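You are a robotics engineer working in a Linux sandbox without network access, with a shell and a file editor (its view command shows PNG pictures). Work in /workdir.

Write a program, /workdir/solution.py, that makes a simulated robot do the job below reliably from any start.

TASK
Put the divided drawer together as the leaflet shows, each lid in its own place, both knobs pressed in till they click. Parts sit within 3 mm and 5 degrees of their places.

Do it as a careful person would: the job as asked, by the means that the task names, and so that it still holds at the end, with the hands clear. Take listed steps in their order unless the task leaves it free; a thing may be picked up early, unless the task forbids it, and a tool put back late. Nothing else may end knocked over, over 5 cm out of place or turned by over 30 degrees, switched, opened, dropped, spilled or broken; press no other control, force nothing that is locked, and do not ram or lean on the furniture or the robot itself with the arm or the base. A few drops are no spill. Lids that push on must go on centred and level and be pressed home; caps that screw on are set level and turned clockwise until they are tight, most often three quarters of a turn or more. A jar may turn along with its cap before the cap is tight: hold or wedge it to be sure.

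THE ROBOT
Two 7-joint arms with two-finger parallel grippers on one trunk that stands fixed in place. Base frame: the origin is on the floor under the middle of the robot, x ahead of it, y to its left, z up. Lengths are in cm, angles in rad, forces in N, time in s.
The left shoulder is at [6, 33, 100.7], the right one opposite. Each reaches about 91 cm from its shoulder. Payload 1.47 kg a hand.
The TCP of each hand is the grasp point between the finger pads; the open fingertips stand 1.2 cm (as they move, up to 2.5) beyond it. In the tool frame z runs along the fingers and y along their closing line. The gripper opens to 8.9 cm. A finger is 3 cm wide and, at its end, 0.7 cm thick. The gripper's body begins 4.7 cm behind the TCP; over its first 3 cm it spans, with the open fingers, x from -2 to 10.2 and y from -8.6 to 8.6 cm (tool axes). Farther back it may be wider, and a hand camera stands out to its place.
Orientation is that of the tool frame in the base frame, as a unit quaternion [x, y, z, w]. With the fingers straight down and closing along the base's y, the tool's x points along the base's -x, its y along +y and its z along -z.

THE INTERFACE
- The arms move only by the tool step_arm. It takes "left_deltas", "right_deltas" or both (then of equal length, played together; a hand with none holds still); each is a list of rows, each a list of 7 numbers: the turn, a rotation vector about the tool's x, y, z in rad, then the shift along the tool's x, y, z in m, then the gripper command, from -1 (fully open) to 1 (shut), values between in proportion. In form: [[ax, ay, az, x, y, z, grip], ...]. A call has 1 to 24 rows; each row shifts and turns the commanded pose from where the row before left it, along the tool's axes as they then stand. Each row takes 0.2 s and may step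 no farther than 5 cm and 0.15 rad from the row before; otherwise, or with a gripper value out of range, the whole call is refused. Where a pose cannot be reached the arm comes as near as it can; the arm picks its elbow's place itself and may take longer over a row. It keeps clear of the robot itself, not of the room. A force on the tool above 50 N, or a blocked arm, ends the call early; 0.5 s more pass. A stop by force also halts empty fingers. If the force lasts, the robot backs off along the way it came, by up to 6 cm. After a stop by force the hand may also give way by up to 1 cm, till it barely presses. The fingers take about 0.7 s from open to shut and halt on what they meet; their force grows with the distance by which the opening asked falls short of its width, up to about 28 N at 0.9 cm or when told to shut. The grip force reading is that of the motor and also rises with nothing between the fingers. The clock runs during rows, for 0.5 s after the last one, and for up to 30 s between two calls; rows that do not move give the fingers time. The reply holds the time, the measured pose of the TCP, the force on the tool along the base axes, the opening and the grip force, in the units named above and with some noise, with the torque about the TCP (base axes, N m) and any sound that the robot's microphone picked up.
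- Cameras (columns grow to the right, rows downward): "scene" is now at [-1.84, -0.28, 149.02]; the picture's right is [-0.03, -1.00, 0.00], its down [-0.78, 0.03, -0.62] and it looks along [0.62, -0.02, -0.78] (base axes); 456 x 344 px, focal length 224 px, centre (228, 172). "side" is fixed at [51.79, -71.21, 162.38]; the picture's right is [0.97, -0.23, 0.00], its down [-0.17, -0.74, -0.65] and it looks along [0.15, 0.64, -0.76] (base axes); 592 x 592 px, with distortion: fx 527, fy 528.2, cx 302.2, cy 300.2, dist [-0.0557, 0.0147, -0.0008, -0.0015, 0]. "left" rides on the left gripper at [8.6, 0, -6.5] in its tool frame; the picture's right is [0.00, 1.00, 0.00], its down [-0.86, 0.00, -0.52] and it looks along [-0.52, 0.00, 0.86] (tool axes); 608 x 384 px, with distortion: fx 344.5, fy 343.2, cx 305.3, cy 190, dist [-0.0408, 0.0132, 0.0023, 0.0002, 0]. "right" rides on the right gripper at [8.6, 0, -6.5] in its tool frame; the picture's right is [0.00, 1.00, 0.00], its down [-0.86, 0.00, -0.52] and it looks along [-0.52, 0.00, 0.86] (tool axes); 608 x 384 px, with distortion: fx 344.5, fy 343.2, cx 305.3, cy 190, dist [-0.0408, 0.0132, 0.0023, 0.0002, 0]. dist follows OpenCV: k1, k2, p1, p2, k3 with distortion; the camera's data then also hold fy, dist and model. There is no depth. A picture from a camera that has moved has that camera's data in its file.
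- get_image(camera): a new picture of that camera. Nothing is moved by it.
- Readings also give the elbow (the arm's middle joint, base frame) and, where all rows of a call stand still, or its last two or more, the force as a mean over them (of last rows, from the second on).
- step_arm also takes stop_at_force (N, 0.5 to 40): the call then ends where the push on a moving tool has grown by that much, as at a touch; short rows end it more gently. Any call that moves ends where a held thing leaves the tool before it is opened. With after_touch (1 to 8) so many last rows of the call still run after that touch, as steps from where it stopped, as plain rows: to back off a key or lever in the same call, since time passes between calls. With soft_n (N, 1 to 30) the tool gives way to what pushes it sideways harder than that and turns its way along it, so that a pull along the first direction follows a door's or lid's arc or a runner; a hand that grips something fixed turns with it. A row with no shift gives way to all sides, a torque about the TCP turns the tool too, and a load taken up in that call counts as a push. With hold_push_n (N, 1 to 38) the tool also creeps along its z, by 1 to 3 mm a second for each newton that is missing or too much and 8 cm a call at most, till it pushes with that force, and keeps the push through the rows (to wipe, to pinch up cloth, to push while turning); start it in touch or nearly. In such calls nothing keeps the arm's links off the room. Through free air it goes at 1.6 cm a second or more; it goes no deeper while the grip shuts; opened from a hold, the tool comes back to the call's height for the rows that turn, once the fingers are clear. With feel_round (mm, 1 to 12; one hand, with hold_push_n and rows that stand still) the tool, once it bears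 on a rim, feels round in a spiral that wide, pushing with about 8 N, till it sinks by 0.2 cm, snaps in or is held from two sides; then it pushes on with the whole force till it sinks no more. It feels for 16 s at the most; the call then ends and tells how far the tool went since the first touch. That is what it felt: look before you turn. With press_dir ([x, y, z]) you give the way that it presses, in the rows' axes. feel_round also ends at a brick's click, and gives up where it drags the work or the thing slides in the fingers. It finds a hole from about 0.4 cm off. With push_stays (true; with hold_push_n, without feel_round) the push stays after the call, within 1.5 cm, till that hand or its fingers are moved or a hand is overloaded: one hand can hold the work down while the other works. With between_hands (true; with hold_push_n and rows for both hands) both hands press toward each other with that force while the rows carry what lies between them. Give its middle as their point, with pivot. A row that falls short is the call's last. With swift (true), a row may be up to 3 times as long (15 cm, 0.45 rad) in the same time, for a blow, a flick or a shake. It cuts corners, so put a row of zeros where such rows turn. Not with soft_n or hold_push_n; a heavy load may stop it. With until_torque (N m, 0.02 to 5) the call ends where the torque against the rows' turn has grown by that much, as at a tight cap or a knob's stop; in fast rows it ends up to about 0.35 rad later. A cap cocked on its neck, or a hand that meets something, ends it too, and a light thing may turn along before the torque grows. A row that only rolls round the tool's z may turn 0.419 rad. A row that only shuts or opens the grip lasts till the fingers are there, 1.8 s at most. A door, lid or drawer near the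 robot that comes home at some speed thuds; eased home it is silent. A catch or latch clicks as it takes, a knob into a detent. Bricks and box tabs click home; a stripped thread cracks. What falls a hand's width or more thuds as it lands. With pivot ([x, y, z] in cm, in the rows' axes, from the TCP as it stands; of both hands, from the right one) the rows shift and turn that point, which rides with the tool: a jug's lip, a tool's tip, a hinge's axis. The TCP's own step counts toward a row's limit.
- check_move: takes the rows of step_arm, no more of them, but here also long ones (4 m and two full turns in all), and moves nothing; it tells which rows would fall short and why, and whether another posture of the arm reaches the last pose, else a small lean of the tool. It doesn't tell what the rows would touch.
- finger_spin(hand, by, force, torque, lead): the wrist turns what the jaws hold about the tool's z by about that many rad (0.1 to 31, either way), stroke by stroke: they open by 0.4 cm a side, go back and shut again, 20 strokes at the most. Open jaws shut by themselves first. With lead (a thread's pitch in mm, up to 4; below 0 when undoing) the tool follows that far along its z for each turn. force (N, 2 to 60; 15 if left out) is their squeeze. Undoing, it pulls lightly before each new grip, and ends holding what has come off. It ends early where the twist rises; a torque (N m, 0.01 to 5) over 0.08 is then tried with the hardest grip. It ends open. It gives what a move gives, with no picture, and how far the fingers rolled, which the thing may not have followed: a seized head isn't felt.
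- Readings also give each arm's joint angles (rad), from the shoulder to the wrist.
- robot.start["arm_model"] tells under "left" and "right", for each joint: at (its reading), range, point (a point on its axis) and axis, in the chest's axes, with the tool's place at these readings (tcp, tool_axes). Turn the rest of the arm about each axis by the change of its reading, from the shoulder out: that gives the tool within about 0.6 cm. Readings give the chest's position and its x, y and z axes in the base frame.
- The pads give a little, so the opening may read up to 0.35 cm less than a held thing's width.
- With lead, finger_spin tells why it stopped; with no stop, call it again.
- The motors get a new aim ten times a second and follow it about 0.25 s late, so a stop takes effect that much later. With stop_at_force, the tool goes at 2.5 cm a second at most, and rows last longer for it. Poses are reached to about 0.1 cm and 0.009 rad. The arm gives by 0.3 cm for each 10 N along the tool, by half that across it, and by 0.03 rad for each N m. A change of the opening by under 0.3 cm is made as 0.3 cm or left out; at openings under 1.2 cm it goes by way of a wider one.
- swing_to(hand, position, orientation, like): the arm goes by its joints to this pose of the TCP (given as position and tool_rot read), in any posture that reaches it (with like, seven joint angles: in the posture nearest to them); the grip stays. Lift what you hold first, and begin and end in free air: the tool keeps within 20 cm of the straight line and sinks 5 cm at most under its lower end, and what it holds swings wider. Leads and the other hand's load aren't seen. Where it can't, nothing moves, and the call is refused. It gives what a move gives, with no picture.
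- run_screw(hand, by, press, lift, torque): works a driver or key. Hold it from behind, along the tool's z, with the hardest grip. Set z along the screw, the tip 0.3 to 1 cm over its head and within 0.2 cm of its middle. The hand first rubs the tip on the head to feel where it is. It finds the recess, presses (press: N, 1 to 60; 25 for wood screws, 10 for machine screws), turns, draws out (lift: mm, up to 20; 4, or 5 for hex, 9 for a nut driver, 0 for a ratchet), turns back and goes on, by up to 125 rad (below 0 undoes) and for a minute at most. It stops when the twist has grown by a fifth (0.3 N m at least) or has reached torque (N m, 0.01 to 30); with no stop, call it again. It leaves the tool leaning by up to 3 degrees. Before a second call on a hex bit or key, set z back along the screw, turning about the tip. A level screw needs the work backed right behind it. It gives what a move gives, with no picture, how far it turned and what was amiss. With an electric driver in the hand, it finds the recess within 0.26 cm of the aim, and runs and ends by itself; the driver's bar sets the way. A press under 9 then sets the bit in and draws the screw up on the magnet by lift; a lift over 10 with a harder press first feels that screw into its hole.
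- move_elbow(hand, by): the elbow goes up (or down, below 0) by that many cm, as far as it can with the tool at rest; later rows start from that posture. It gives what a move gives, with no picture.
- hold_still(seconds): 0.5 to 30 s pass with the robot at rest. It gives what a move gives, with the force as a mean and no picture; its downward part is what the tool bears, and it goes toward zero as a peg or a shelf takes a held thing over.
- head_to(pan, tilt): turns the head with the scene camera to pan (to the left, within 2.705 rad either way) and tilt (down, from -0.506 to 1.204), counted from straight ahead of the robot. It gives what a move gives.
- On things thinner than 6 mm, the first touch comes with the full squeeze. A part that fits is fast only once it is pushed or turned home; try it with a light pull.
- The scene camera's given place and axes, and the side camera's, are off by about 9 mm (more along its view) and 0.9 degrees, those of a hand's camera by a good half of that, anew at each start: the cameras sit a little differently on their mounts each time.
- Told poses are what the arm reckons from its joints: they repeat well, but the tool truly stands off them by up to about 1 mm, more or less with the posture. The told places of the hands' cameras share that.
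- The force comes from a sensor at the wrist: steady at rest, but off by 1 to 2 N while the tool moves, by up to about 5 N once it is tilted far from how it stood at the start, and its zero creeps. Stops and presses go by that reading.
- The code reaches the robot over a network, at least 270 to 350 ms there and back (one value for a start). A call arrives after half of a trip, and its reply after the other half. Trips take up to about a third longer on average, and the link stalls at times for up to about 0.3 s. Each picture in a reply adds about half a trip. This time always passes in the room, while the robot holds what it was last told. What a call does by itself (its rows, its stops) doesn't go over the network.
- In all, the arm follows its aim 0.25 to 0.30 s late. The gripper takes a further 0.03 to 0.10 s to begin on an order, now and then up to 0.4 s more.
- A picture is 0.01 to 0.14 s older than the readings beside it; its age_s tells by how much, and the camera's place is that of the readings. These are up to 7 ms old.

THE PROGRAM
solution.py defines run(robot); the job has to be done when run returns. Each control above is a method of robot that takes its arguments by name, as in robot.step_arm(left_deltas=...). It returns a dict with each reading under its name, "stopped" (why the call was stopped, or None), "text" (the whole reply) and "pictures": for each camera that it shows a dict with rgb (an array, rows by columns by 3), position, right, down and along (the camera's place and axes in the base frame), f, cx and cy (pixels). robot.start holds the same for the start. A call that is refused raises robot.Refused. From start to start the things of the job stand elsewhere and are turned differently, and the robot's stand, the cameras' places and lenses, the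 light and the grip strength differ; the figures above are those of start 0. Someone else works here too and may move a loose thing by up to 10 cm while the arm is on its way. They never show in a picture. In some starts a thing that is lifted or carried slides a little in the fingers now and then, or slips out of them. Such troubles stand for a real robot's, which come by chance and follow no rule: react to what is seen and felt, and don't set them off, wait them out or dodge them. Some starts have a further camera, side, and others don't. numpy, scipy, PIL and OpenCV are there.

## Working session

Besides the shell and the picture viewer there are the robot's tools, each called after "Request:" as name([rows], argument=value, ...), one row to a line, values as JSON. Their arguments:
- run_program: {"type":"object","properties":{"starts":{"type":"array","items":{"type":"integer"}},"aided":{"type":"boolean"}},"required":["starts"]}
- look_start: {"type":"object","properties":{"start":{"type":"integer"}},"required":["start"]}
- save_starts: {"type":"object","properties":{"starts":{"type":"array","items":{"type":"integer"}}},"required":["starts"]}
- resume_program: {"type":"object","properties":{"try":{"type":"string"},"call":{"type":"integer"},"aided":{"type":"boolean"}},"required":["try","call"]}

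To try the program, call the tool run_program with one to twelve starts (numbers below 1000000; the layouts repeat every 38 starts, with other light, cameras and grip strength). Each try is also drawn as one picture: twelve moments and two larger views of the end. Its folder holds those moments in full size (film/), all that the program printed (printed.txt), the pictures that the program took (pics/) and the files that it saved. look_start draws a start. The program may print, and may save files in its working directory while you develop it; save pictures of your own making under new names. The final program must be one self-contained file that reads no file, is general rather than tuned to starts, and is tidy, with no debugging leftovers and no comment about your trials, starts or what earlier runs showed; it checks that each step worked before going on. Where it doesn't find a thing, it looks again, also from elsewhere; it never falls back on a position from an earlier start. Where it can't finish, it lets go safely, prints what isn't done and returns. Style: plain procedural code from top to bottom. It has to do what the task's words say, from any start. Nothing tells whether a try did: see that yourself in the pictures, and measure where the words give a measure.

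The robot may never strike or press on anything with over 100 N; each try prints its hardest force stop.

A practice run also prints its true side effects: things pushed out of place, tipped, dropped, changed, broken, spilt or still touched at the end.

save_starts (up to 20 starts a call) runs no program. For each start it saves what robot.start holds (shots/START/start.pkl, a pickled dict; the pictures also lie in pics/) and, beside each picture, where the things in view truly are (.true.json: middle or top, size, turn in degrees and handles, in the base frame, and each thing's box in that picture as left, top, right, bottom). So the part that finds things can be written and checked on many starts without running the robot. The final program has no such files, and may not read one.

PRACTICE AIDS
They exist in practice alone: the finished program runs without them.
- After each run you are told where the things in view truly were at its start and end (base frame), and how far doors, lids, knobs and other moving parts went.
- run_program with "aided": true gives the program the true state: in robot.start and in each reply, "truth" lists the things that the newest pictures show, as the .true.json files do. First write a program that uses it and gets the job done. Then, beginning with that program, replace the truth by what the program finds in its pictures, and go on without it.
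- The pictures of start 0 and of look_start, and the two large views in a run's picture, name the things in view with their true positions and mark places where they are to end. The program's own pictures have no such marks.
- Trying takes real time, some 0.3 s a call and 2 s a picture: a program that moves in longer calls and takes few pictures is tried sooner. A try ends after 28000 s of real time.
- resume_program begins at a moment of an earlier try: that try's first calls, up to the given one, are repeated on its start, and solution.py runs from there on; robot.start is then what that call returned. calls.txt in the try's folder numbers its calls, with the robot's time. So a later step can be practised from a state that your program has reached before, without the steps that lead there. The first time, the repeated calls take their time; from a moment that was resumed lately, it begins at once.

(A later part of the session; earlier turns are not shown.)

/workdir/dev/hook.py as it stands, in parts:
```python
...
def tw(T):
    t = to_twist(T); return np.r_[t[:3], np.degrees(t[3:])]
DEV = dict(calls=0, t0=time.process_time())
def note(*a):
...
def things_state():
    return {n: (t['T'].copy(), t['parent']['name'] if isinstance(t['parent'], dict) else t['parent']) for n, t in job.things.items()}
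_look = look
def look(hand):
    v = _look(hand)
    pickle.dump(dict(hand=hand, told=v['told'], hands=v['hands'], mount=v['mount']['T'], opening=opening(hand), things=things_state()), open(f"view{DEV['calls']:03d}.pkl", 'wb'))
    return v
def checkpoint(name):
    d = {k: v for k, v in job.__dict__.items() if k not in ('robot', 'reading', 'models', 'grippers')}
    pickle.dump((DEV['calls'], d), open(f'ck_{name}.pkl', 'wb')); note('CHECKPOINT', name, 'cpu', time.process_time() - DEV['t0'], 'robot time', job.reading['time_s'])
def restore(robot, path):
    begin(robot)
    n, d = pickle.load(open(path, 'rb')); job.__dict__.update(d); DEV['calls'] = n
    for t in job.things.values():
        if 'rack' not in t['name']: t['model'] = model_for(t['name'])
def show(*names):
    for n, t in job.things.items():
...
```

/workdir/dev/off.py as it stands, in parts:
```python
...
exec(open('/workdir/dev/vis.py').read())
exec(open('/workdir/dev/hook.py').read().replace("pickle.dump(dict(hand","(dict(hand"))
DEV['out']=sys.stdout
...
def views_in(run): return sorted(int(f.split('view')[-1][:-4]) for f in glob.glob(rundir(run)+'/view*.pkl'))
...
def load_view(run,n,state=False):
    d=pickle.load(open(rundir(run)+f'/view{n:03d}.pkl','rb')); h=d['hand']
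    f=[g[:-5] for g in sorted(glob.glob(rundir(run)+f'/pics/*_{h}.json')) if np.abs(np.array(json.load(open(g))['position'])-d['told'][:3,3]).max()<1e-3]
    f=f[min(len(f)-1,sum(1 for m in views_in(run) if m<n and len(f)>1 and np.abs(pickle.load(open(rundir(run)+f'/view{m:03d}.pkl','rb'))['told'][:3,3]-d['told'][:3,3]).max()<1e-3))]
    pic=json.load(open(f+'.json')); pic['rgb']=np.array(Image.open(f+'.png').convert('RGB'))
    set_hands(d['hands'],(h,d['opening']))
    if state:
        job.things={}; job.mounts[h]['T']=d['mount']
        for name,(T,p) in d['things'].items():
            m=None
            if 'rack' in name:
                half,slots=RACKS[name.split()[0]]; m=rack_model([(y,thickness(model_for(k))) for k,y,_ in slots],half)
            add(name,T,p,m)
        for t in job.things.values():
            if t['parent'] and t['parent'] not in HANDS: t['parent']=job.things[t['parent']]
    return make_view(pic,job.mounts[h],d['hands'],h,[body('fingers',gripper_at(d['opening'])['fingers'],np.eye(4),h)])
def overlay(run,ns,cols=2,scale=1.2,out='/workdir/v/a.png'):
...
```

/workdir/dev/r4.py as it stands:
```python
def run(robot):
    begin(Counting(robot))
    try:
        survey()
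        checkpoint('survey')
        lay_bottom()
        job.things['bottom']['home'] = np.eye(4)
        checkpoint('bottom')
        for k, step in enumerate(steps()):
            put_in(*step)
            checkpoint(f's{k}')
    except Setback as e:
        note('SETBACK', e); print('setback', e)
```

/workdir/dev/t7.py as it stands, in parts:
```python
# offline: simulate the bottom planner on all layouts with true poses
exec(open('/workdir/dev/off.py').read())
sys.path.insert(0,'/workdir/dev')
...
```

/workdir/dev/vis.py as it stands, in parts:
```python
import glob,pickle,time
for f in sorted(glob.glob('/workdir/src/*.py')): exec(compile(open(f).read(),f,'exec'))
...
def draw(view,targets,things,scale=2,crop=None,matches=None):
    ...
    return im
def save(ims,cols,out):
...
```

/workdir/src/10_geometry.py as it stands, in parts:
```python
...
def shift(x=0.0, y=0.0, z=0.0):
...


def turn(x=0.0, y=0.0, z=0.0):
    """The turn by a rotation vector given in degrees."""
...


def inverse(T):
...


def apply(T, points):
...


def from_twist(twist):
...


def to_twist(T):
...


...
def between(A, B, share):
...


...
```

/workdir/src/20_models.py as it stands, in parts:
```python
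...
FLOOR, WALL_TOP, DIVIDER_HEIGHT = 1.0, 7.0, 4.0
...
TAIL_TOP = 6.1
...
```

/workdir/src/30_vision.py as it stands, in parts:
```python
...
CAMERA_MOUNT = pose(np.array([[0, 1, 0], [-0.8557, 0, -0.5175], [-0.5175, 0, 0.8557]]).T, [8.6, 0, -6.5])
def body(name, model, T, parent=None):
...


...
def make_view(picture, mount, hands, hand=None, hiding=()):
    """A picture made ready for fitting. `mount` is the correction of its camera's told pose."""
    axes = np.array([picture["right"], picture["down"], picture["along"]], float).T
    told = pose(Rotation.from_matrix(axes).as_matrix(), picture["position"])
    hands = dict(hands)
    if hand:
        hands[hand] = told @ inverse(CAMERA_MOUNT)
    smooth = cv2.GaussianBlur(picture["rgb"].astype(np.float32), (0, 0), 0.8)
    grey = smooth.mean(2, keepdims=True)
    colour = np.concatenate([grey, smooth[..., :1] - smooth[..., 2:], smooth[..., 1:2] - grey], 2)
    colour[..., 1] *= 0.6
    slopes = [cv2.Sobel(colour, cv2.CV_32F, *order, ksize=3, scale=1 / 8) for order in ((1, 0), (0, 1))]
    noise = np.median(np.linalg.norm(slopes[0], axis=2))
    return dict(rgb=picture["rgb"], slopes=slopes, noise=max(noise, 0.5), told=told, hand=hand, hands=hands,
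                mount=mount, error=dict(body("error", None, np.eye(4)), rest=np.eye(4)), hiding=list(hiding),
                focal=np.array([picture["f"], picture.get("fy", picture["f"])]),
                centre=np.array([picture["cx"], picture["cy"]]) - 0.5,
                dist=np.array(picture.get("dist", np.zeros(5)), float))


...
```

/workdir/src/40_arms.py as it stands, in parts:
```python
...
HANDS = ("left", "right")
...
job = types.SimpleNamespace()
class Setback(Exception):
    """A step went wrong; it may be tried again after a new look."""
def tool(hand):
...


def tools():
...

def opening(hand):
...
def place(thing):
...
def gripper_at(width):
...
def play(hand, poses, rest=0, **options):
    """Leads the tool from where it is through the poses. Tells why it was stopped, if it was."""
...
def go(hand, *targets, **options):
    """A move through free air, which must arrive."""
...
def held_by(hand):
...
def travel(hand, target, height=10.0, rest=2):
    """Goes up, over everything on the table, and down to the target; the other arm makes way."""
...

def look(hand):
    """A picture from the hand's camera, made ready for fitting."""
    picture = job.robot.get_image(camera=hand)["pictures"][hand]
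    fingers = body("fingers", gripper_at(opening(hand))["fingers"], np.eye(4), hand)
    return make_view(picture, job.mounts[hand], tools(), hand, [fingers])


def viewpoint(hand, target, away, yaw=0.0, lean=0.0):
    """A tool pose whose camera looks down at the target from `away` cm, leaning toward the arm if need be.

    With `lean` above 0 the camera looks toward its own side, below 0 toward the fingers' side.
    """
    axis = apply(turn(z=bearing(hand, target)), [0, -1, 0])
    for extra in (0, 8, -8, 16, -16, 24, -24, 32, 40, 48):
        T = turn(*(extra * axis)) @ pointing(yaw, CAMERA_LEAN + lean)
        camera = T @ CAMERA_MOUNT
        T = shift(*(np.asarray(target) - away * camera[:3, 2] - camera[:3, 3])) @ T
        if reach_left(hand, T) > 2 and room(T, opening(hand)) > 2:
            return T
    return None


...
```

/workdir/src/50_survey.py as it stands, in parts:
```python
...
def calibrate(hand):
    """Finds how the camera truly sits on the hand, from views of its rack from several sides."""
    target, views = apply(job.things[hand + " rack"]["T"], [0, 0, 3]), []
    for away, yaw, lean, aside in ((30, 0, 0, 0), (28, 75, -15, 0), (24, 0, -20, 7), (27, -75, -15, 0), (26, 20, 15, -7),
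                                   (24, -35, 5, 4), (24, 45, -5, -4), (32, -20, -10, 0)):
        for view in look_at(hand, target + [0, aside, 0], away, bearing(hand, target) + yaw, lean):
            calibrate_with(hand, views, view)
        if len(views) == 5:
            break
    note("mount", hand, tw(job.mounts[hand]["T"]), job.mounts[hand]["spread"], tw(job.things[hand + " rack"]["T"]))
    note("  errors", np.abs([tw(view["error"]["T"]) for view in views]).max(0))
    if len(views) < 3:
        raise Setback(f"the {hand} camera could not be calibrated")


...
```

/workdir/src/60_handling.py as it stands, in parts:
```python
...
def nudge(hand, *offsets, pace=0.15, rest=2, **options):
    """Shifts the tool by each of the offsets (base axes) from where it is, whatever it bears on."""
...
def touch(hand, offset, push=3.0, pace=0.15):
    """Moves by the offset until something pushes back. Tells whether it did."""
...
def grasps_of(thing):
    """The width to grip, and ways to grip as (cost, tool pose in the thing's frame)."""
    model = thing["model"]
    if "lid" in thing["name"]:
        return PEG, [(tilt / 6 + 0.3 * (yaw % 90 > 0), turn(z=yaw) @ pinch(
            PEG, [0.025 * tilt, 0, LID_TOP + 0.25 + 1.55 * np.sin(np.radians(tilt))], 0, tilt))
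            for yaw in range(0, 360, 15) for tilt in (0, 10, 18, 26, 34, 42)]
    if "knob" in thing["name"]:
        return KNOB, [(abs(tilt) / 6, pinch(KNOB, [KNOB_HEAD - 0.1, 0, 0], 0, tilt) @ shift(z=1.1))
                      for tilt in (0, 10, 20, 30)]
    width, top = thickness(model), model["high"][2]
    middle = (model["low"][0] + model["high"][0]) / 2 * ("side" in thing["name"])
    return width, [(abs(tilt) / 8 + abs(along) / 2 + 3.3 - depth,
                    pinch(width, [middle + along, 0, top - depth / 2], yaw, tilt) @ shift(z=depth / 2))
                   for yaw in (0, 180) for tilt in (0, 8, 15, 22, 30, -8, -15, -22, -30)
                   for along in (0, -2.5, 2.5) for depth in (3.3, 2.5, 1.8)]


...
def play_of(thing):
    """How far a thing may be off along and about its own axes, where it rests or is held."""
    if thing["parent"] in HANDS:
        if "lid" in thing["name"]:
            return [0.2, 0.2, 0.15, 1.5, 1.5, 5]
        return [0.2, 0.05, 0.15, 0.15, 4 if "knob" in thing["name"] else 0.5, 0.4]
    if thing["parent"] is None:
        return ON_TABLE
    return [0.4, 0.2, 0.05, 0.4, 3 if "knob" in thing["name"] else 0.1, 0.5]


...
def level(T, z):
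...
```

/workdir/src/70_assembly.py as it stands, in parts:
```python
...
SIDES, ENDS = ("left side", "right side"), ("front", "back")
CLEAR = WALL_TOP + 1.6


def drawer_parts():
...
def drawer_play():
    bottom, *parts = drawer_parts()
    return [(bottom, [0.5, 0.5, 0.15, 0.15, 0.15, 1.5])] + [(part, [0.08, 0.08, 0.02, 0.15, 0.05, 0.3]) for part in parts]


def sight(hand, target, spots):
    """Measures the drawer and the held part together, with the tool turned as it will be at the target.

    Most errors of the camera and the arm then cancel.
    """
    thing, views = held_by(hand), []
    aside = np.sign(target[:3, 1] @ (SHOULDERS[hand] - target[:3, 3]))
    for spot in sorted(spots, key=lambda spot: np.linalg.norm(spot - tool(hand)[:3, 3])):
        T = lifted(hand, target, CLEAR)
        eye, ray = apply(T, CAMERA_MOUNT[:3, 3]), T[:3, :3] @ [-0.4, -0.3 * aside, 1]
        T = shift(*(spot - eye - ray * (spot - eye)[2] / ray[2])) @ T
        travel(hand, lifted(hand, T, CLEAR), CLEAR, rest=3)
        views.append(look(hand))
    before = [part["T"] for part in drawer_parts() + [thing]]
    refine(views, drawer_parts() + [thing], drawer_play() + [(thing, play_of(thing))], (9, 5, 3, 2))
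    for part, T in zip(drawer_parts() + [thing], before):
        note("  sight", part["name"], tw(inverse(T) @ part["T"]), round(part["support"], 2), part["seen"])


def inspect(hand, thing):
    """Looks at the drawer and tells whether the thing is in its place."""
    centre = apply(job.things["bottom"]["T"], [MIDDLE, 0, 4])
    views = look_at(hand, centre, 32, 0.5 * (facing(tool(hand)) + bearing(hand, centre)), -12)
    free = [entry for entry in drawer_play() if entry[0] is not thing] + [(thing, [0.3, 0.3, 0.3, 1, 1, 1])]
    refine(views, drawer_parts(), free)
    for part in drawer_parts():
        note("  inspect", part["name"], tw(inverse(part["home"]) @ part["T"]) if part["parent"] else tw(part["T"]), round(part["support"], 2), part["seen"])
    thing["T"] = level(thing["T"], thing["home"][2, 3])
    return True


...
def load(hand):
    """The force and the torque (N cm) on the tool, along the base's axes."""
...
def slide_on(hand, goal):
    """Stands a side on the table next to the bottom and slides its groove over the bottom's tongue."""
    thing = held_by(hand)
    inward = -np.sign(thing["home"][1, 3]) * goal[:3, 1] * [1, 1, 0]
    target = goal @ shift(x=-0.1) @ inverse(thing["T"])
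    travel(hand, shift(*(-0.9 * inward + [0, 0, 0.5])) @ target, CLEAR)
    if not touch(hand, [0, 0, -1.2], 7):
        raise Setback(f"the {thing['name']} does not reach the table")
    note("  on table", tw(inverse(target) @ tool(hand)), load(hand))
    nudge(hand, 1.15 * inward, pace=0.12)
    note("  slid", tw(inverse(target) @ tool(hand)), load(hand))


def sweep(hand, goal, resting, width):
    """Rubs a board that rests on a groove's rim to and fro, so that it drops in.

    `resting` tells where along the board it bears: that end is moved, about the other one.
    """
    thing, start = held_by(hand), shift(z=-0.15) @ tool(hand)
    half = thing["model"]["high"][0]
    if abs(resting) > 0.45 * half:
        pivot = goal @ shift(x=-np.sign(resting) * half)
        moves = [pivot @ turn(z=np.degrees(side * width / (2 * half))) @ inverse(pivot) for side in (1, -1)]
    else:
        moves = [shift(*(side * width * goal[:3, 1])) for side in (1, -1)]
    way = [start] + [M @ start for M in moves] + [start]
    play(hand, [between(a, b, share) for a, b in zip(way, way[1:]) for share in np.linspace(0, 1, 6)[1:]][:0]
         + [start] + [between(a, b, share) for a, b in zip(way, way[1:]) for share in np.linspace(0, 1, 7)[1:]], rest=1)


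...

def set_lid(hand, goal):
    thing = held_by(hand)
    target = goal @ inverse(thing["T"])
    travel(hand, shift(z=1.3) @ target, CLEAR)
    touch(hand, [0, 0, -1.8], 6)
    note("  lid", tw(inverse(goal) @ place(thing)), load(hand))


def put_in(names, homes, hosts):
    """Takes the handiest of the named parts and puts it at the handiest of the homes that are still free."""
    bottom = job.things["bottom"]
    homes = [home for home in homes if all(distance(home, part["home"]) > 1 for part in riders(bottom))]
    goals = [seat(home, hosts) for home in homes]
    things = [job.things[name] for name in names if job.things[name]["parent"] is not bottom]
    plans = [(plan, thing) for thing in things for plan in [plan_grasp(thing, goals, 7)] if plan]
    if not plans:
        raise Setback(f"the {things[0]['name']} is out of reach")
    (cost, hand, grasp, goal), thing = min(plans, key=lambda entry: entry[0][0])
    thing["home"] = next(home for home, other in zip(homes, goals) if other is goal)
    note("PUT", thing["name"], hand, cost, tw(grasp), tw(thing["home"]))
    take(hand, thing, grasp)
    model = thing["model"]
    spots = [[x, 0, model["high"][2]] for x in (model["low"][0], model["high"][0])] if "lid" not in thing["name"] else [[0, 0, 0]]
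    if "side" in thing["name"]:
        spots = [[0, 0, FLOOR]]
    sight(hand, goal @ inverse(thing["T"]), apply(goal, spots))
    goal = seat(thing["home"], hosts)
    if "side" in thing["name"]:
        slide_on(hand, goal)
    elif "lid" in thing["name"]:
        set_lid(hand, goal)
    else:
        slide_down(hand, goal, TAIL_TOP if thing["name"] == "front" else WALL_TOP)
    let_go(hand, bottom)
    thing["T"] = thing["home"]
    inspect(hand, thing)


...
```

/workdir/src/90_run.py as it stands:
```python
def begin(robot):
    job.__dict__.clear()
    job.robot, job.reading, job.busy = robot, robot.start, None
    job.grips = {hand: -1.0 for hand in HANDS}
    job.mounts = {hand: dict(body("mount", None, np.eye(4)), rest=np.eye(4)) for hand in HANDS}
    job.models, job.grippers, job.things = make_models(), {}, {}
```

View /workdir/v/a.png

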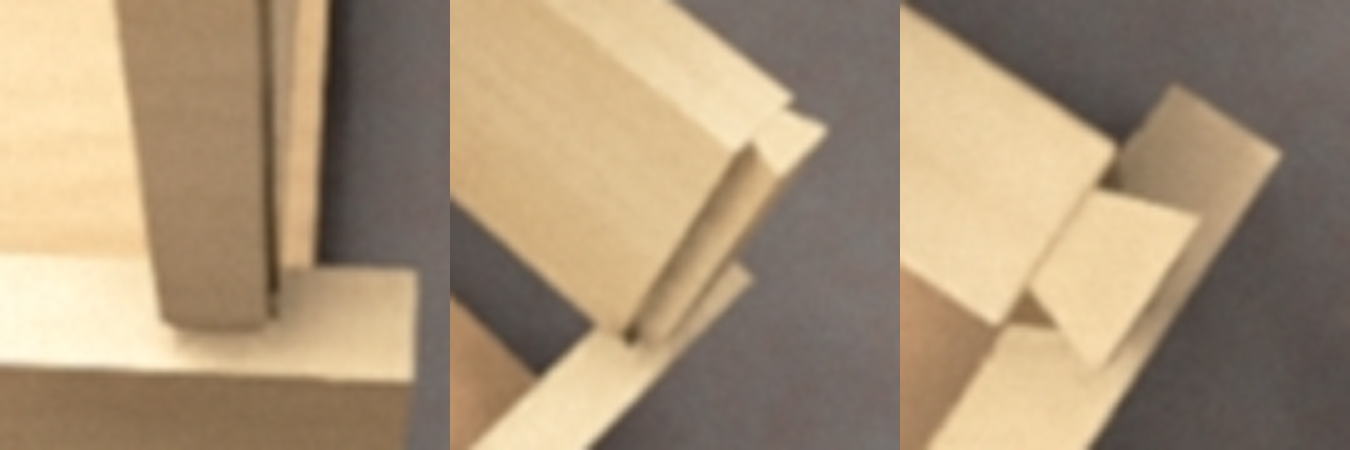

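```bash
cd /workdir
python3 - <<'EOF'
p='dev/hook.py'; s=open(p).read()
a=s.index('_look = look'); b=s.index('def checkpoint')
s=s[:a]+'''_look = look
def dump_view(v):
    pickle.dump(dict(hand=v['hand'], told=v['told'], hands=v['hands'], mount=v['mount']['T'], error=v['error']['T'], opening=v['opening'], things=things_state()), open(f"view{v['n']:03d}.pkl", 'wb'))
def look(hand):
    v = _look(hand); v['n'] = DEV['calls']; v['opening'] = opening(hand)
    dump_view(v)
    return v
_refine = refine
def refine(views, *a, **k):
    r = _refine(views, *a, **k)
    for v in views:
        if 'n' in v: dump_view(v)
    return r
'''+s[b:]
open(p,'w').write(s)
p='dev/off.py'; s=open(p).read()
s=s.replace('''    return make_view(pic,job.mounts[h],d['hands'],h,[body('fingers',gripper_at(d['opening'])['fingers'],np.eye(4),h)])''','''    v=make_view(pic,job.mounts[h],d['hands'],h,[body('fingers',gripper_at(d['opening'])['fingers'],np.eye(4),h)])
    v['hands']=d['hands']
    if state and 'error' in d: v['error']['T']=d['error']
    return v''')
open(p,'w').write(s)

p='src/30_vision.py'; s=open(p).read()
s=s.replace('''    hands = dict(hands)
    if hand:
        hands[hand] = told @ inverse(CAMERA_MOUNT)
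''','')
open(p,'w').write(s)

p='src/40_arms.py'; s=open(p).read()
a=s.index('def look(hand):'); b=s.index('def viewpoint')
s=s[:a]+'''def look(hand):
    """A picture from the hand's camera, made ready for fitting.

    The camera's pose is told more finely than the tool's, so the tool's is worked out from it.
    """
    picture = job.robot.get_image(camera=hand)["pictures"][hand]
    fingers = body("fingers", gripper_at(opening(hand))["fingers"], np.eye(4), hand)
    view = make_view(picture, job.mounts[hand], tools(), hand, [fingers])
    job.offsets[hand].append(to_twist(inverse(tool(hand) @ CAMERA_MOUNT) @ view["told"]))
    view["hands"][hand] = view["told"] @ inverse(CAMERA_MOUNT @ from_twist(np.mean(job.offsets[hand], 0)))
    return view


'''+s[b:]
open(p,'w').write(s)

p='src/90_run.py'; s=open(p).read()
s=s.replace('''    job.models,''','''    job.offsets = {hand: [] for hand in HANDS}
    job.models,''')
open(p,'w').write(s)

p='src/50_survey.py'; s=open(p).read()
s=s.replace('''((30, 0, 0, 0), (28, 75, -15, 0), (24, 0, -20, 7), (27, -75, -15, 0), (26, 20, 15, -7),
                                   (24, -35, 5, 4), (24, 45, -5, -4), (32, -20, -10, 0)):''','''((30, 0, 0, 0), (28, 75, -15, 0), (26, 0, -20, 12), (27, -75, -15, 0), (27, 10, 15, -12),
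                                   (28, -10, 5, 12), (26, 45, -5, -4), (32, -20, -10, 0)):''')
s=s.replace('''        if len(views) == 5:
            break
''','''        if len(views) == 6:
            break
    del job.mounts[hand]["rest"]
''')
open(p,'w').write(s)

p='src/60_handling.py'; s=open(p).read()
s=s.replace('''        return [0.2, 0.05, 0.15, 0.15, 4 if "knob" in thing["name"] else 0.5, 0.4]''','''        if "knob" in thing["name"]:
            return [0.2, 0.05, 0.15, 0.1, 4, 2]
        return [0.1, 0.04, 0.01, 0.03, 0.03, 0.03]''')
open(p,'w').write(s)

p='src/70_assembly.py'; s=open(p).read()
s=s.replace('''[(part, [0.08, 0.08, 0.02, 0.15, 0.05, 0.3]) for part in parts]''','''[(part, [0.12, 0.12, 0.02, 0.15, 0.05, 0.4]) for part in parts]''')
s=s.replace('''    refine(views, drawer_parts() + [thing], drawer_play() + [(thing, play_of(thing))], (9, 5, 3, 2))
''','''    m0 = job.mounts[hand]["T"]
    free = [(thing, play_of(thing)), (job.mounts[hand], [0.003] * 3 + [0.005, 0.005, 0.1])]
    refine(views, drawer_parts() + [thing], drawer_play() + free, (9, 5, 3, 2))
    note("  mount", tw(inverse(m0) @ job.mounts[hand]["T"]))
''')
s=s.replace('''    thing["T"] = level(thing["T"], thing["home"][2, 3])
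''','')
s=s.replace('''    thing["T"] = thing["home"]
    inspect''','''    thing["T"] = thing["rest"] = thing["home"]
    inspect''')
s=s.replace('''    nudge(hand, 1.15 * inward, pace=0.12)
''','''    nudge(hand, 1.2 * inward, 1.0 * inward, pace=0.12)
''')
a=s.index('def sweep('); b=s.index('def set_lid')
s=s[:a]+'''def sweep(hand, goal, push, tries):
    """Rubs a board that rests on a rim to and fro, across and then along, so that it drops in.

    If it bears on one end only, that end is swung about the other one.
    """
    start, half, width = tool(hand), held_by(hand)["model"]["high"][0], 0.24 + 0.07 * tries
    bears = apply(inverse(goal), start[:3, 3])[0] - push[3:] @ goal[:3, 1] / max(push[2], 1.0)
    note("    bears", bears)
    if abs(bears) > 0.45 * half:
        pivot = goal @ shift(x=-np.sign(bears) * half)
        across = [pivot @ turn(z=np.degrees(side * width / (2 * half))) @ inverse(pivot) @ start for side in (1, -1)]
    else:
        across = [shift(*(side * width * goal[:3, 1])) @ start for side in (1, -1)]
    along = [shift(*(side * width * goal[:3, 0])) @ start for side in (1, -1)]
    if tries % 3 == 2:
        way = [start, across[0], along[0], across[1], along[1], across[0], start]
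    else:
        way = [start, across[0], start, across[1], start, along[0], start, along[1], start]
    play(hand, [between(a, b, share) for a, b in zip(way, way[1:]) for share in (0.5, 1)], rest=3)


def slide_down(hand, goal, rims):
    """Lowers a board into its grooves, in short steps where its foot passes the heights `rims`.

    A few newtons on one end would turn a long board in the fingers, so each step is felt at rest.
    """
    thing = held_by(hand)
    target = goal @ inverse(thing["T"])
    rises = [rim - thing["home"][2, 3] for rim in rims]
    if thing["name"] == "front":
        above = shift(*(-0.25 * goal[:3, 1])) @ target
        travel(hand, shift(z=WALL_TOP + 0.4) @ above, CLEAR, rest=0)
        go(hand, shift(z=rises[0] + 0.3) @ above, shift(z=rises[0] + 0.3) @ target, pace=0.2, rest=3, stop_at_force=6)
    else:
        travel(hand, shift(z=rises[0] + 0.3) @ target, CLEAR, rest=3)
    note("  over", tw(inverse(goal) @ place(thing)))
    free, stuck_at, tries = load(hand), np.inf, 0
    for _ in range(60):
        height, push = tool(hand)[2, 3] - target[2, 3], load(hand) - free
        note("  step", tw(inverse(goal) @ place(thing)), push)
        if push[2] < 3.5 and np.linalg.norm(push[3:5]) < 17:
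            rise = max([rise for rise in rises if rise < height + 0.6] + [0])
            if height > rise + 0.6:
                touch(hand, [0, 0, rise + 0.3 - height], 5, pace=0.25)
                play(hand, [], rest=2)
            else:
                nudge(hand, [0, 0, -0.17], rest=3)
        elif height < 0.3:
            return
        else:
            tries, stuck_at = tries + 1 if stuck_at - height < 0.3 else 0, height
            if tries == 6:
                break
            sweep(hand, goal, push, tries)
    raise Setback(f"the {thing['name']} does not go down its grooves")


'''+s[b:]
s=s.replace('''slide_down(hand, goal, TAIL_TOP if thing["name"] == "front" else WALL_TOP)''','''slide_down(hand, goal, next(rims for kind, rims in RIMS.items() if kind in thing["name"]))''')
s=s.replace('''CLEAR = WALL_TOP + 1.6
''','''CLEAR = WALL_TOP + 1.6
RIMS = dict(back=[WALL_TOP], front=[TAIL_TOP, FLOOR], long=[WALL_TOP], short=[WALL_TOP, FLOOR + DIVIDER_HEIGHT])
''')
open(p,'w').write(s)
EOF
dev/build.sh dev/r4.py
cat > dev/l.sh <<'EOF'
#!/bin/bash
# dev/l.sh RUN [from-pattern]
f=$(ls -d /workdir/runs/$1* | head -1)/log.txt
sed -n "/${2:-.}/,\$p" $f | grep -v "spot\|cal \|as much as was asked" | sed 's/  */ /g; s/\[ /[/g' | cut -c1-170
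EOF
chmod +x dev/l.sh
```

```text
(no output)
```

Request:
run_program(starts=[20])

```text
start 20: the program ran to its end; ended at 764 s after 349 calls; force stops 0; side effects: drawer short3 is still touched; picture: runs/015_start20/film.png
truly, at the start (base frame, cm): drawer bottom middle [41.6, 9.8, 74.5], turned 96.0 degrees; left drawer side middle [47.7, 28.5, 78.1], turned -90.0 degrees; right drawer side middle [50.7, -16.5, 78.1], turned -90.0 degrees; drawer back middle [47.0, 42.0, 77.6], turned 0.0 degrees; oak drawer front middle [47.0, 47.0, 78.1], turned 0.0 degrees; long divider middle [47.0, 37.5, 76.6], turned 0.0 degrees; long divider middle [47.0, 33.0, 76.6], turned 0.0 degrees; short divider middle [50.0, -21.0, 76.6], turned 0.0 degrees; short divider middle [50.0, -25.5, 76.6], turned 0.0 degrees; short divider middle [50.0, -30.0, 76.6], turned 0.0 degrees; short divider middle [50.0, -34.5, 76.6], turned 0.0 degrees; walnut lid middle [35.8, -38.1, 75.3], turned 59.0 degrees; maple lid middle [58.4, -44.8, 75.3], turned -165.0 degrees; cherry lid middle [56.1, -8.4, 75.3], turned 150.0 degrees; walnut knob middle [33.1, -7.9, 76.9], turned -90.0 degrees; walnut knob middle [33.1, -13.1, 76.9], turned -90.0 degrees
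truly, at the end (base frame, cm): drawer bottom middle [38.7, 10.8, 74.5], turned 89.0 degrees; left drawer side middle [39.2, 24.0, 77.5], turned -90.0 degrees; right drawer side middle [38.7, -2.5, 77.5], turned -91.0 degrees; drawer back middle [46.3, 10.7, 78.0], turned -91.0 degrees; oak drawer front middle [29.7, 10.8, 77.5], turned -91.0 degrees; long divider middle [40.8, 10.7, 77.0], turned -91.0 degrees; long divider middle [35.6, 10.8, 77.0], turned -91.0 degrees; short divider middle [38.0, 3.0, 77.0], turned -1.0 degrees; short divider middle [38.1, 8.1, 77.0], turned -1.0 degrees; short divider middle [36.5, 12.6, 84.4], turned -1.0 degrees; short divider middle [50.0, -34.5, 76.6], turned 0.0 degrees; walnut lid middle [35.8, -38.1, 75.3], turned 59.0 degrees; maple lid middle [58.4, -44.8, 75.3], turned -165.0 degrees; cherry lid middle [35.5, -20.9, 75.3], turned 90.0 degrees; walnut knob middle [33.1, -7.9, 76.9], turned -90.0 degrees; walnut knob middle [33.1, -13.1, 76.9], turned -90.0 degrees
setback the right arm does not get there
```

```bash
cd /workdir; dev/l.sh 015 | grep "mount [lr]"; dev/l.sh 015 "CHECKPOINT bottom" | sed -n '1,/CHECKPOINT s3/p'
```

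```text
[28] mount left [-0.154 0.236 0.194 -0.169 0.238 0.339] [0.022 0.023 0.041 0.03 0.029 0.065] [47.023 37.897 73.959 -0.101 -0.006 0.073]
[41] mount right [-0.063 0.38 0.418 0.459 0.287 -0.621] [0.026 0.028 0.041 0.042 0.038 0.078] [49.977 -25.524 74.018 -0.047 -0.021 0.188]
[82] CHECKPOINT bottom cpu 40.525 robot time 206.0
[82] PUT left side left 0.123 [0.7 0. 6.189 180. 0. 0. ] [-0.55 13.25 0. 0. 0. 0. ]
[86] take left side left [0.004 0.003 0.01 -0.01 -0.014 0.003] 0.955 177
[91] gripped 1.09 27.1 [-0.15 2.67 -0.09]
[94] mount [-0.001 -0. 0. 0. -0. -0.027]
[94] sight bottom [0.029 -0.111 -0.006 -0.048 0.014 -0.051] 0.76 256
[94] sight left side [-0.031 -0.093 0.005 0.011 -0.003 -0.009] 0.85 94
[97] on table [0.037 -0.81 0.012 0.06 0.037 -0.026] [0.1 0.3 -0.4 -5. -6. 1. ]
[98] slid [0.014 0.2 0.013 -0.284 -0.076 -0.026] [-0.11 0.19 -0.1 -5. -8. 2. ]
[103] inspect bottom [38.567 10.493 74.039 -0.012 0.023 -0.434] 0.96 198
[103] inspect left side [-0.109 0.282 0.06 2.104 0.037 0.125] 0.78 250
[103] CHECKPOINT s0 cpu 40.984 robot time 251.8
[103] PUT right side right 0.361 [0.7 0. 6.189 180. 0. 0. ] [-0.55 -13.25 0. 0. 0. 0. ]
[107] take right side right [-0.076 -0.017 0.084 -0.4 0.012 -0.066] 0.947 188
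[112] gripped 1.09 27.4 [-0.42 0.6 0.94]
[115] mount [0. 0.001 -0.001 -0. 0. 0.171]
[115] sight bottom [-0.114 0.185 0.023 0.004 0.002 -0.044] 0.77 257
[115] sight left side [0.109 -0.284 -0.049 -2.104 -0.037 -0.125] 0.0 0
[115] sight right side [0.103 0.036 -0.011 0.005 0.009 0.015] 0.79 82
[118] on table [0.076 0.875 -0.019 0.243 0.025 -0.149] [-0.2 -0.3 0. 6. -10. 1. ]
[119] slid [0.058 -0.085 -0.019 0.129 0.14 -0.034] [-0.37 -0.18 0.18 3. -6. -1. ]
[124] inspect bottom [38.535 10.843 74.076 -0.141 -0.002 -0.367] 0.93 126
[124] inspect left side [-0.092 -0.134 -0.005 -0.081 -0.007 -0.015] 0.81 266
[124] inspect right side [-0.115 -0.164 -0.005 -0.6 -0.165 0.009] 0.83 248
[124] CHECKPOINT s1 cpu 41.447 robot time 295.1
[124] PUT back left 0.511 [-0. -0. 5.189 0. 180. 0. ] [7.5 0. 1. 0. 0. 90. ]
[128] take back left [-0.028 -0.007 0.035 0.143 0.009 -0.014] 0.945 182
[133] gripped 1.13 27.8 [-0.34 2.49 0.2 ]
[138] mount [-0. 0. -0.001 -0. -0. -0.036]
[138] sight bottom [0.043 -0.201 -0.097 0.115 -0.031 0.014] 0.95 138
[138] sight left side [0.017 0.17 -0.009 -0.009 0.005 0.053] 0.86 379
[138] sight right side [0.007 0.217 -0.004 0.626 0.156 -0.026] 0.91 292
[138] sight back [0.028 0.086 -0.01 -0.005 -0.006 -0.001] 0.9 162
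[139] over [-0.011 -0.02 6.246 0.237 0.072 0.019]
[139] step [-0.011 -0.02 6.246 0.237 0.072 0.019] [0. 0. 0. 0. 0. 0.]
[140] step [-0.011 -0.05 6.126 0.237 0.072 0.019] [-0.12 0.07 0.48 3. 2. 1. ]
[141] step [-0.031 -0.061 5.996 0.237 0.072 0.019] [-0.02 0.17 0.94 1. 8. 1. ]
[142] step [-0.051 -0.071 5.996 0.237 0.072 0.019] [-1.51 0.58 5.68 4. 10. 0. ]
[142] bears 0.664
[143] step [-0.068 -0.163 5.995 -0.007 0.152 -0.061] [0.15 -0.25 4.71 15. 1. 4. ]
[143] bears 3.147
[144] step [-0.009 -0.023 5.835 -0.008 0.476 -0.061] [0.08 0.23 0.61 -13. 0. -2. ]
[145] step [-0.029 -0.023 5.715 -0.008 0.476 -0.061] [-0.03 0.49 2.92 -28. 1. -2. ]
[145] bears -9.559
[146] step [-0.016 -0.025 5.595 0.074 0.233 0.02 ] [0.09 -0.11 0.26 1. 3. 9. ]
[147] step [0.012 -0.053 5.465 -0.007 0.152 -0.061] [-0.07 -0.03 -0.08 -1. 2. 5. ]
[148] step [0.022 -0.053 5.315 -0.007 0.152 -0.061] [0.22 -0.11 -0.18 3. 2. 3. ]
[150] step [-0.033 -0.043 0.275 -0.007 -0.01 -0.223] [-0.28 0.6 0.64 13. -3. 0. ]
[151] step [0.002 -0.053 0.205 -0.006 -0.172 -0.223] [-0.25 0.01 1.4 20. 2. 1. ]
[154] inspect bottom [38.577 10.641 73.979 -0.027 -0.033 -0.353] 0.0 0
[154] inspect left side [0. 0. -0. 0. 0. -0.] 0.0 0
[154] inspect back [0. 0. 0. 0. 0. 0.] 0.0 0
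[154] inspect right side [0. 0. 0. -0. 0. 0.] 0.0 0
[154] CHECKPOINT s2 cpu 42.008 robot time 365.1
[154] PUT front left 0.392 [0. 0. 6.2 180. 0. 0. ] [-8.95 0. 0. 0. 0. -90. ]
[157] take front left [-0.02 0.005 -0.004 -0.002 0.122 0.008] 0.944 178
[162] gripped 1.79 27.8 [-0.52 2.03 0.26]
[167] mount [-0. -0. 0. -0. 0. -0.075]
[167] sight bottom [0.07 -0.036 0.02 0.007 -0.083 -0.049] 0.71 85
[167] sight left side [0.048 0.207 0.007 0.052 -0.007 -0.574] 0.79 257
[167] sight back [-0.061 0.068 -0.01 -0.051 0.006 -0.189] 0.8 215
[167] sight right side [-0.059 0.031 0.003 -0.014 0. -0.03 ] 0.93 236
[167] sight front [-0.026 -0.088 0.001 0.006 -0.005 -0.012] 0.83 199
[169] over [0.046 -0.053 6.354 -0.074 -0.086 -0.273]
[169] step [0.046 -0.053 6.354 -0.074 -0.086 -0.273] [0. 0. 0. 0. 0. 0.]
[170] step [0.024 0.045 6.204 0.007 -0.167 -0.354] [0.26 -0.16 0.16 2. -2. -2. ]
[171] step [0.027 0.045 6.074 0.006 -0.004 -0.273] [0.35 -0.09 0.42 8. -4. 0. ]
[172] step [-0.007 0.034 5.974 0.085 0.401 -0.192] [0.37 -0.77 2.65 29. -1. -1. ]
[172] bears -10.878
[173] step [0.036 -0.003 5.854 -0.074 -0.086 -0.354] [0.3 0.16 0.5 3. -7. -2. ]
[174] step [0.036 0.007 5.684 -0.074 -0.086 -0.354] [0.75 0.02 0.24 3. 1. -2. ]
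[175] step [0.026 0.006 5.544 -0.074 -0.086 -0.354] [0.61 -0.01 0.33 5. 0. -3. ]
[176] step [0.025 0.016 5.364 -0.074 -0.086 -0.354] [0.71 0.12 0.26 2. -1. -3. ]
[178] step [0.025 0.016 1.324 -0.074 -0.086 -0.354] [0.52 0.05 0.16 -1. -2. -2. ]
[179] step [0.006 0.006 1.144 -0.074 -0.086 -0.354] [0.67 -0.04 0.13 -1. 4. -2. ]
[180] step [0.038 0.007 1.044 -0.075 0.076 -0.273] [0.64 -0.08 0.98 -10. 0. -3. ]
[181] step [0.033 0.026 0.974 -0.073 -0.248 -0.354] [0.52 0.78 3.62 -29. -3. -2. ]
[181] bears 8.041
[182] step [-0.073 0.009 0.975 -0.318 -0.006 -0.354] [0. 1.78 6.69 -7. -7. -9. ]
[182] bears 0.994
[183] step [-0.028 -0.01 0.795 -0.32 0.318 -0.192] [0.23 0.52 0.1 11. 3. 2. ]
[184] step [-0.024 -0.002 0.674 -0.236 -0.087 -0.273] [0.54 0.75 0.41 5. -6. -4. ]
[185] step [0.016 -0.021 0.524 -0.236 -0.087 -0.273] [0.53 0.58 0.57 5. -1. -2. ]
[186] step [0.016 -0.001 0.354 -0.236 -0.087 -0.273] [0.59 -0.03 0.12 3. -2. -2. ]
[187] step [-0.004 -0.021 0.154 -0.236 -0.087 -0.273] [0.6 0.21 0.03 -2. -1. -2. ]
[188] step [0.003 -0.012 -0.006 -0.236 -0.249 -0.192] [0.62 -0.12 0.61 5. -2. -1. ]
[189] step [0.003 -0.012 -0.036 -0.236 -0.249 -0.192] [0.16 0.51 2.32 -25. -3. -3. ]
[192] inspect bottom [38.647 10.604 73.999 -0.02 -0.116 -0.402] 0.0 0
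[192] inspect left side [0. 0. 0. 0. 0. -0.] 0.0 0
[192] inspect back [0. 0. 0. 0. 0. -0.] 0.0 0
[192] inspect front [0. 0. 0. 0. 0. 0.] 0.0 0
[192] inspect right side [0. 0. 0. 0. -0. 0.] 0.0 0
[192] CHECKPOINT s3 cpu 42.615 robot time 449.5
```

```bash
cd /workdir; dev/l.sh 015 "CHECKPOINT s3" | grep -v "inspect\|sight [lrbf][eiaro][fgcot]"; python3 - <<'EOF'
exec(open('/workdir/dev/off.py').read())
print(views_in('015'))
ims=[]
for n,c in ((94,(300,0,500,250)),(103,(60,80,260,330)),(103,(330,20,530,270)),(115,(130,0,330,250))):
    v=load_view('015',n,True); T=list(job.things.values()); ims.append(draw(v,T,T,2.2,c))
save(ims,4,'v/a.png')
EOF
```

```text
[192] CHECKPOINT s3 cpu 42.615 robot time 449.5
[192] PUT long divider 1 left 0.443 [0. 0. 3.167 180. 0. 0. ] [-3.15 0. 1. 0. 0. -90. ]
[196] take long divider 1 left [0.082 0.019 0.094 -0.096 -0.049 0.056] 0.926 189
[201] gripped 0.59 27.6 [-0.5 2.64 -0.16]
[206] mount [-0. -0.001 0.002 0. -0. 0.208]
[206] sight long divider 1 [0.002 -0.066 0.026 0.005 -0. 0.026] 0.84 178
[207] over [-0.014 -0.026 6.34 0.003 0.222 0.16 ]
[207] step [-0.014 -0.026 6.34 0.003 0.222 0.16 ] [0. 0. 0. 0. 0. 0.]
[208] step [-0.004 -0.026 6.22 0.003 0.222 0.16 ] [-0.36 -0.01 0.08 1. -7. 1. ]
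[209] step [0.006 -0.026 6. 0.003 0.222 0.16 ] [-0.22 -0.02 0.16 1. -5. 1. ]
[210] step [-0.004 -0.036 5.88 0.003 0.222 0.16 ] [-0.26 -0.08 0.08 2. -6. 1. ]
[211] step [-0.004 -0.036 5.7 0.003 0.222 0.16 ] [-0.25 0.12 0.23 -2. -3. 1. ]
[212] step [0.016 -0.015 5.57 0.003 0.222 0.16 ] [-0.28 0.04 0.18 3. -5. 0. ]
[213] step [0.026 -0.025 5.32 0.003 0.222 0.16 ] [-0.31 0.04 0.17 -2. -6. 0. ]
[215] step [0.006 -0.026 0.35 0.003 0.222 0.16 ] [-0.12 -0.1 0.22 4. -3. 0. ]
[216] step [-0.003 -0.046 0.21 0.003 0.222 0.16 ] [-0.28 -0.29 0.28 0. -7. 1. ]
[217] step [0.035 -0.015 0.11 0.004 0.06 0.16 ] [-0.77 -0.12 2.84 5. -10. 0. ]
[218] step [0.035 -0.005 0.1 0.004 0.06 0.16 ] [-1.67 0.2 6.03 6. -7. 1. ]
[221] CHECKPOINT s4 cpu 43.759 robot time 509.2
[221] PUT long divider 2 left 0.484 [0. 0. 3.167 180. 0. 0. ] [2.05 0. 1. 0. 0. -90. ]
[225] take long divider 2 left [0.089 0.013 0.091 -0.265 -0.052 -0.12 ] 0.904 187
[230] gripped 0.59 27.0 [-0.84 2.23 -0.27]
[235] mount [-0. -0.001 0.001 -0.001 -0. 0.042]
[235] sight long divider 1 [0.001 0.098 -0.004 -0.005 -0.005 -0.266] 0.9 49
[235] sight long divider 2 [-0.009 -0.059 0.016 0.004 -0.016 0.021] 0.81 180
[236] over [-0.08 0.029 6.278 0.003 0.203 -0.109]
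[236] step [-0.08 0.029 6.278 0.003 0.203 -0.109] [0. 0. 0. 0. 0. 0.]
[237] step [-0.09 0.029 6.188 0.003 0.203 -0.109] [-0.34 0.04 0.15 -1. -4. 0. ]
[238] step [-0.056 0.044 5.998 0.085 0.122 -0.108] [0.05 -0.04 0.93 17. -1. 3. ]
[238] bears -17.033
[239] step [-0.011 0.031 5.968 -0.158 0.039 0.054] [-0.05 0.04 0.05 0. 3. 3. ]
[240] step [-0.005 0.017 5.879 -0.239 0.119 0.053] [-0.92 -0.34 0.26 5. 5. 4. ]
[241] step [0. -0.029 5.658 -0.158 0.039 0.054] [-0.33 0.23 0.21 -3. 3. 3. ]
[242] step [-0.01 0.011 5.568 -0.158 0.039 0.054] [-0.25 0.1 -0.12 -4. 5. 3. ]
[243] step [0.02 -0.018 5.328 -0.158 0.039 -0.109] [0.15 0.14 -0.14 -2. 5. 0. ]
[245] step [-0.01 -0.019 0.298 -0.158 0.039 -0.109] [0.16 0.12 0.07 -4. 4. 1. ]
[246] step [-0.05 -0.02 0.188 -0.158 0.039 -0.109] [-0.05 0.05 0.06 -3. 2. 1. ]
[247] step [0.033 -0.004 0.068 -0.074 -0.203 -0.109] [-0.28 0.27 2.4 -13. 3. 1. ]
[248] step [0.033 0.006 0.068 -0.075 -0.203 0.054] [-1.2 0.51 5.75 -11. 3. 2. ]
[251] CHECKPOINT s5 cpu 44.62 robot time 573.4
[251] PUT short divider 1 right 0.407 [0. 0. 3.167 180. 0. 0. ] [-0.55 -7.8 1. 0. 0. 0. ]
[256] take short divider 1 right [-0.052 0.001 0.062 -0.004 0.031 -0.158] 1.0 146
[261] gripped 0.59 27.5 [-0.62 -0.59 0.54]
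[266] mount [0. 0. -0.001 -0. 0. 0.036]
[266] sight long divider 1 [0.022 0.123 -0.005 -0.066 0.002 -0.311] 0.86 211
[266] sight long divider 2 [0.007 0.141 0.005 -0.222 0.026 -0.399] 0.91 285
[266] sight short divider 1 [0.073 0.049 -0.007 -0.002 0.01 0.006] 0.88 154
[267] over [0.036 0.026 6.402 0.229 -0.438 -0.012]
[267] step [0.036 0.026 6.402 0.229 -0.438 -0.012] [0. 0. 0. 0. 0. 0.]
[268] step [0.057 0.006 6.312 0.229 -0.438 -0.012] [-0.35 -0.2 0.15 2. -1. 0. ]
[269] step [0.046 0.026 6.112 0.229 -0.438 -0.012] [-0.26 -0.1 -0.16 0. -2. 0. ]
[270] step [0.046 0.036 5.902 0.229 -0.438 -0.012] [-0.09 -0.18 0.08 2. 2. 0. ]
[271] step [0.056 0.026 5.792 0.229 -0.438 -0.012] [-0.02 -0.26 0.08 4. 1. 0. ]
[272] step [0.066 0.046 5.582 0.229 -0.438 -0.012] [-0.19 0.02 0.33 1. -4. 0. ]
[273] step [0.056 0.036 5.492 0.229 -0.438 -0.012] [-0.25 0.08 0.49 -4. -2. 0. ]
[274] step [0.076 0.027 5.282 0.229 -0.438 -0.012] [-0.2 -0.04 0.37 0. -2. 0. ]
[276] step [0.037 -0.004 4.282 0.229 -0.438 -0.012] [-0.52 -0.07 0.23 0. -6. 0. ]
[277] step [0.027 -0.004 4.142 0.229 -0.438 -0.012] [-0.32 -0.36 0.19 5. -3. 0. ]
[278] step [0.027 -0.014 3.932 0.229 -0.438 -0.012] [-0.4 -0.25 0.16 2. -4. 0. ]
[279] step [0.047 -0.004 3.832 0.229 -0.438 -0.012] [-0.46 -0.18 0. 2. -9. 0. ]
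[280] step [0.057 -0.004 3.622 0.229 -0.438 -0.012] [-0.19 -0.08 -0.3 0. -2. 0. ]
[281] step [0.067 0.006 3.512 0.229 -0.438 -0.012] [-0.21 -0.09 0.03 0. -2. 0. ]
[282] step [0.066 0.026 3.272 0.229 -0.438 -0.012] [-0.18 -0.15 0.2 1. 0. 0. ]
[284] step [0.076 0.057 0.352 0.229 -0.438 -0.012] [-0.2 -0.28 0.12 4. -4. 0. ]
[285] step [0.066 0.036 0.102 0.229 -0.438 -0.012] [-0.45 -0.34 0.07 5. -7. 0. ]
[286] step [0.063 0.053 0.062 0.343 -0.208 -0.012] [-0.27 -0.31 1.89 7. 4. -2. ]
[287] step [0.051 0.056 0.061 0.227 0.021 -0.012] [-0.73 -1.15 5.18 3. 13. 0. ]
[292] CHECKPOINT s6 cpu 47.928 robot time 653.9
[292] PUT short divider 2 right 0.438 [0. 0. 3.167 180. 0. 0. ] [-0.55 -2.6 1. 0. 0. 0. ]
[296] take short divider 2 right [-0.065 0.038 0.059 -0.013 0.027 -0.174] 1.0 146
[301] gripped 0.59 27.3 [-0.69 -0.6 0.78]
[306] mount [0. 0. -0. -0. 0. 0.079]
[306] sight long divider 1 [0.038 -0.009 0.007 -0.248 0.013 -0.099] 0.9 319
[306] sight long divider 2 [0.043 0.008 0.021 -0.19 0.043 -0.09 ] 0.87 358
[306] sight short divider 1 [0.088 -0.052 -0.052 -0.021 -0.23 0.037] 0.92 84
[306] sight short divider 2 [0.071 0.047 -0.004 -0.002 0.006 0. ] 0.93 154
[307] over [0.028 -0.033 6.391 -0.115 -0.104 0.024]
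[307] step [0.028 -0.033 6.391 -0.115 -0.104 0.024] [0. 0. 0. 0. 0. 0.]
[308] step [0.047 -0.023 6.171 -0.115 -0.104 0.024] [-0.32 -0.25 0.16 3. -4. 0. ]
[309] step [0.037 -0.003 6.061 -0.115 -0.104 0.024] [-0.61 -0.21 0.03 1. -8. 1. ]
[310] step [0.057 -0.023 5.861 -0.115 -0.104 0.024] [-0.72 -0.05 -0.18 -2. -9. 0. ]
[311] step [0.057 -0.003 5.771 -0.115 -0.104 0.024] [-0.51 -0.17 -0.3 2. -8. 1. ]
[312] step [0.047 -0.003 5.551 -0.115 -0.104 0.024] [-0.61 -0.36 0.03 3. -8. 0. ]
[313] step [0.047 -0.003 5.451 -0.115 -0.104 0.024] [-0.74 -0.13 -0.03 -1. -10. 1. ]
[314] step [0.067 -0.013 5.231 -0.115 -0.104 0.024] [-0.7 -0.37 -0.04 3. -8. 0. ]
[316] step [0.047 0.017 4.311 -0.115 -0.104 0.024] [-0.53 -0.4 -0.01 4. -7. 1. ]
[317] step [0.037 0.027 4.201 -0.115 -0.104 0.024] [-0.1 -0.26 0.03 3. 0. 1. ]
[318] step [0.027 0.007 4.001 -0.115 -0.104 0.024] [-0.51 -0.56 -0.02 7. -3. 0. ]
[319] step [0.007 0.017 3.891 -0.115 -0.104 0.024] [-0.36 -0.71 0.04 10. -2. 1. ]
[320] step [0.017 0.027 3.671 -0.115 -0.104 0.024] [-0.48 -0.33 -0.06 5. -5. 1. ]
[321] step [0.027 0.027 3.591 -0.115 -0.104 0.024] [-0.35 -0.26 0.11 -1. -5. 0. ]
[322] step [0.037 0.037 3.381 -0.115 -0.104 0.024] [-0.38 -0.24 0. 3. -3. 0. ]
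[324] step [0.107 0.024 0.221 -0. -0.103 0.024] [-0.33 0.03 0.05 -2. -4. 1. ]
[325] step [0.067 0.007 0.091 -0.115 -0.104 0.024] [-0.4 0.2 -0.04 -2. -4. 0. ]
[326] step [0.091 0.014 0.011 -0.001 0.011 0.024] [-0.22 0.1 2.29 -3. 13. 0. ]
[327] step [0.091 0.018 0.011 -0.115 0.011 0.024] [-0.66 -0.64 5.43 -8. 12. 1. ]
[332] CHECKPOINT s7 cpu 50.53 robot time 730.9
[332] PUT short divider 3 right 0.466 [0. 0. 3.167 180. 0. 0. ] [-0.55 2.6 1. 0. 0. 0. ]
[336] take short divider 3 right [-0.058 0.009 0.054 0.009 0.032 -0.257] 1.0 148
[341] gripped 0.59 27.2 [-0.85 -0.47 0.25]
[346] mount [0. 0. -0. -0. 0. 0.033]
[346] sight long divider 1 [0.019 -0.018 0.012 -0.19 0.007 -0.08 ] 0.9 307
[346] sight long divider 2 [0.012 -0.013 0.009 -0.168 0.015 -0.031] 0.89 349
[346] sight short divider 1 [0.097 -0.003 -0. -0.009 0.001 0.016] 0.94 149
[346] sight short divider 2 [-0.121 0.012 -0.106 0.36 0.004 -0.141] 0.86 90
[346] sight short divider 3 [0.025 0.045 -0.006 -0.002 0.007 -0.004] 0.94 124
[349] SETBACK the right arm does not get there
[6, 8, 11, 13, 18, 20, 22, 24, 26, 28, 31, 33, 35, 37, 39, 41, 43, 45, 47, 51, 65, 67, 74, 82, 86, 94, 103, 107, 115, 124, 128, 136, 138, 157, 165, 167, 196, 204, 206, 225, 233, 235, 256, 264, 266, 292, 296, 304, 306, 332, 336, 344, 346]
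```

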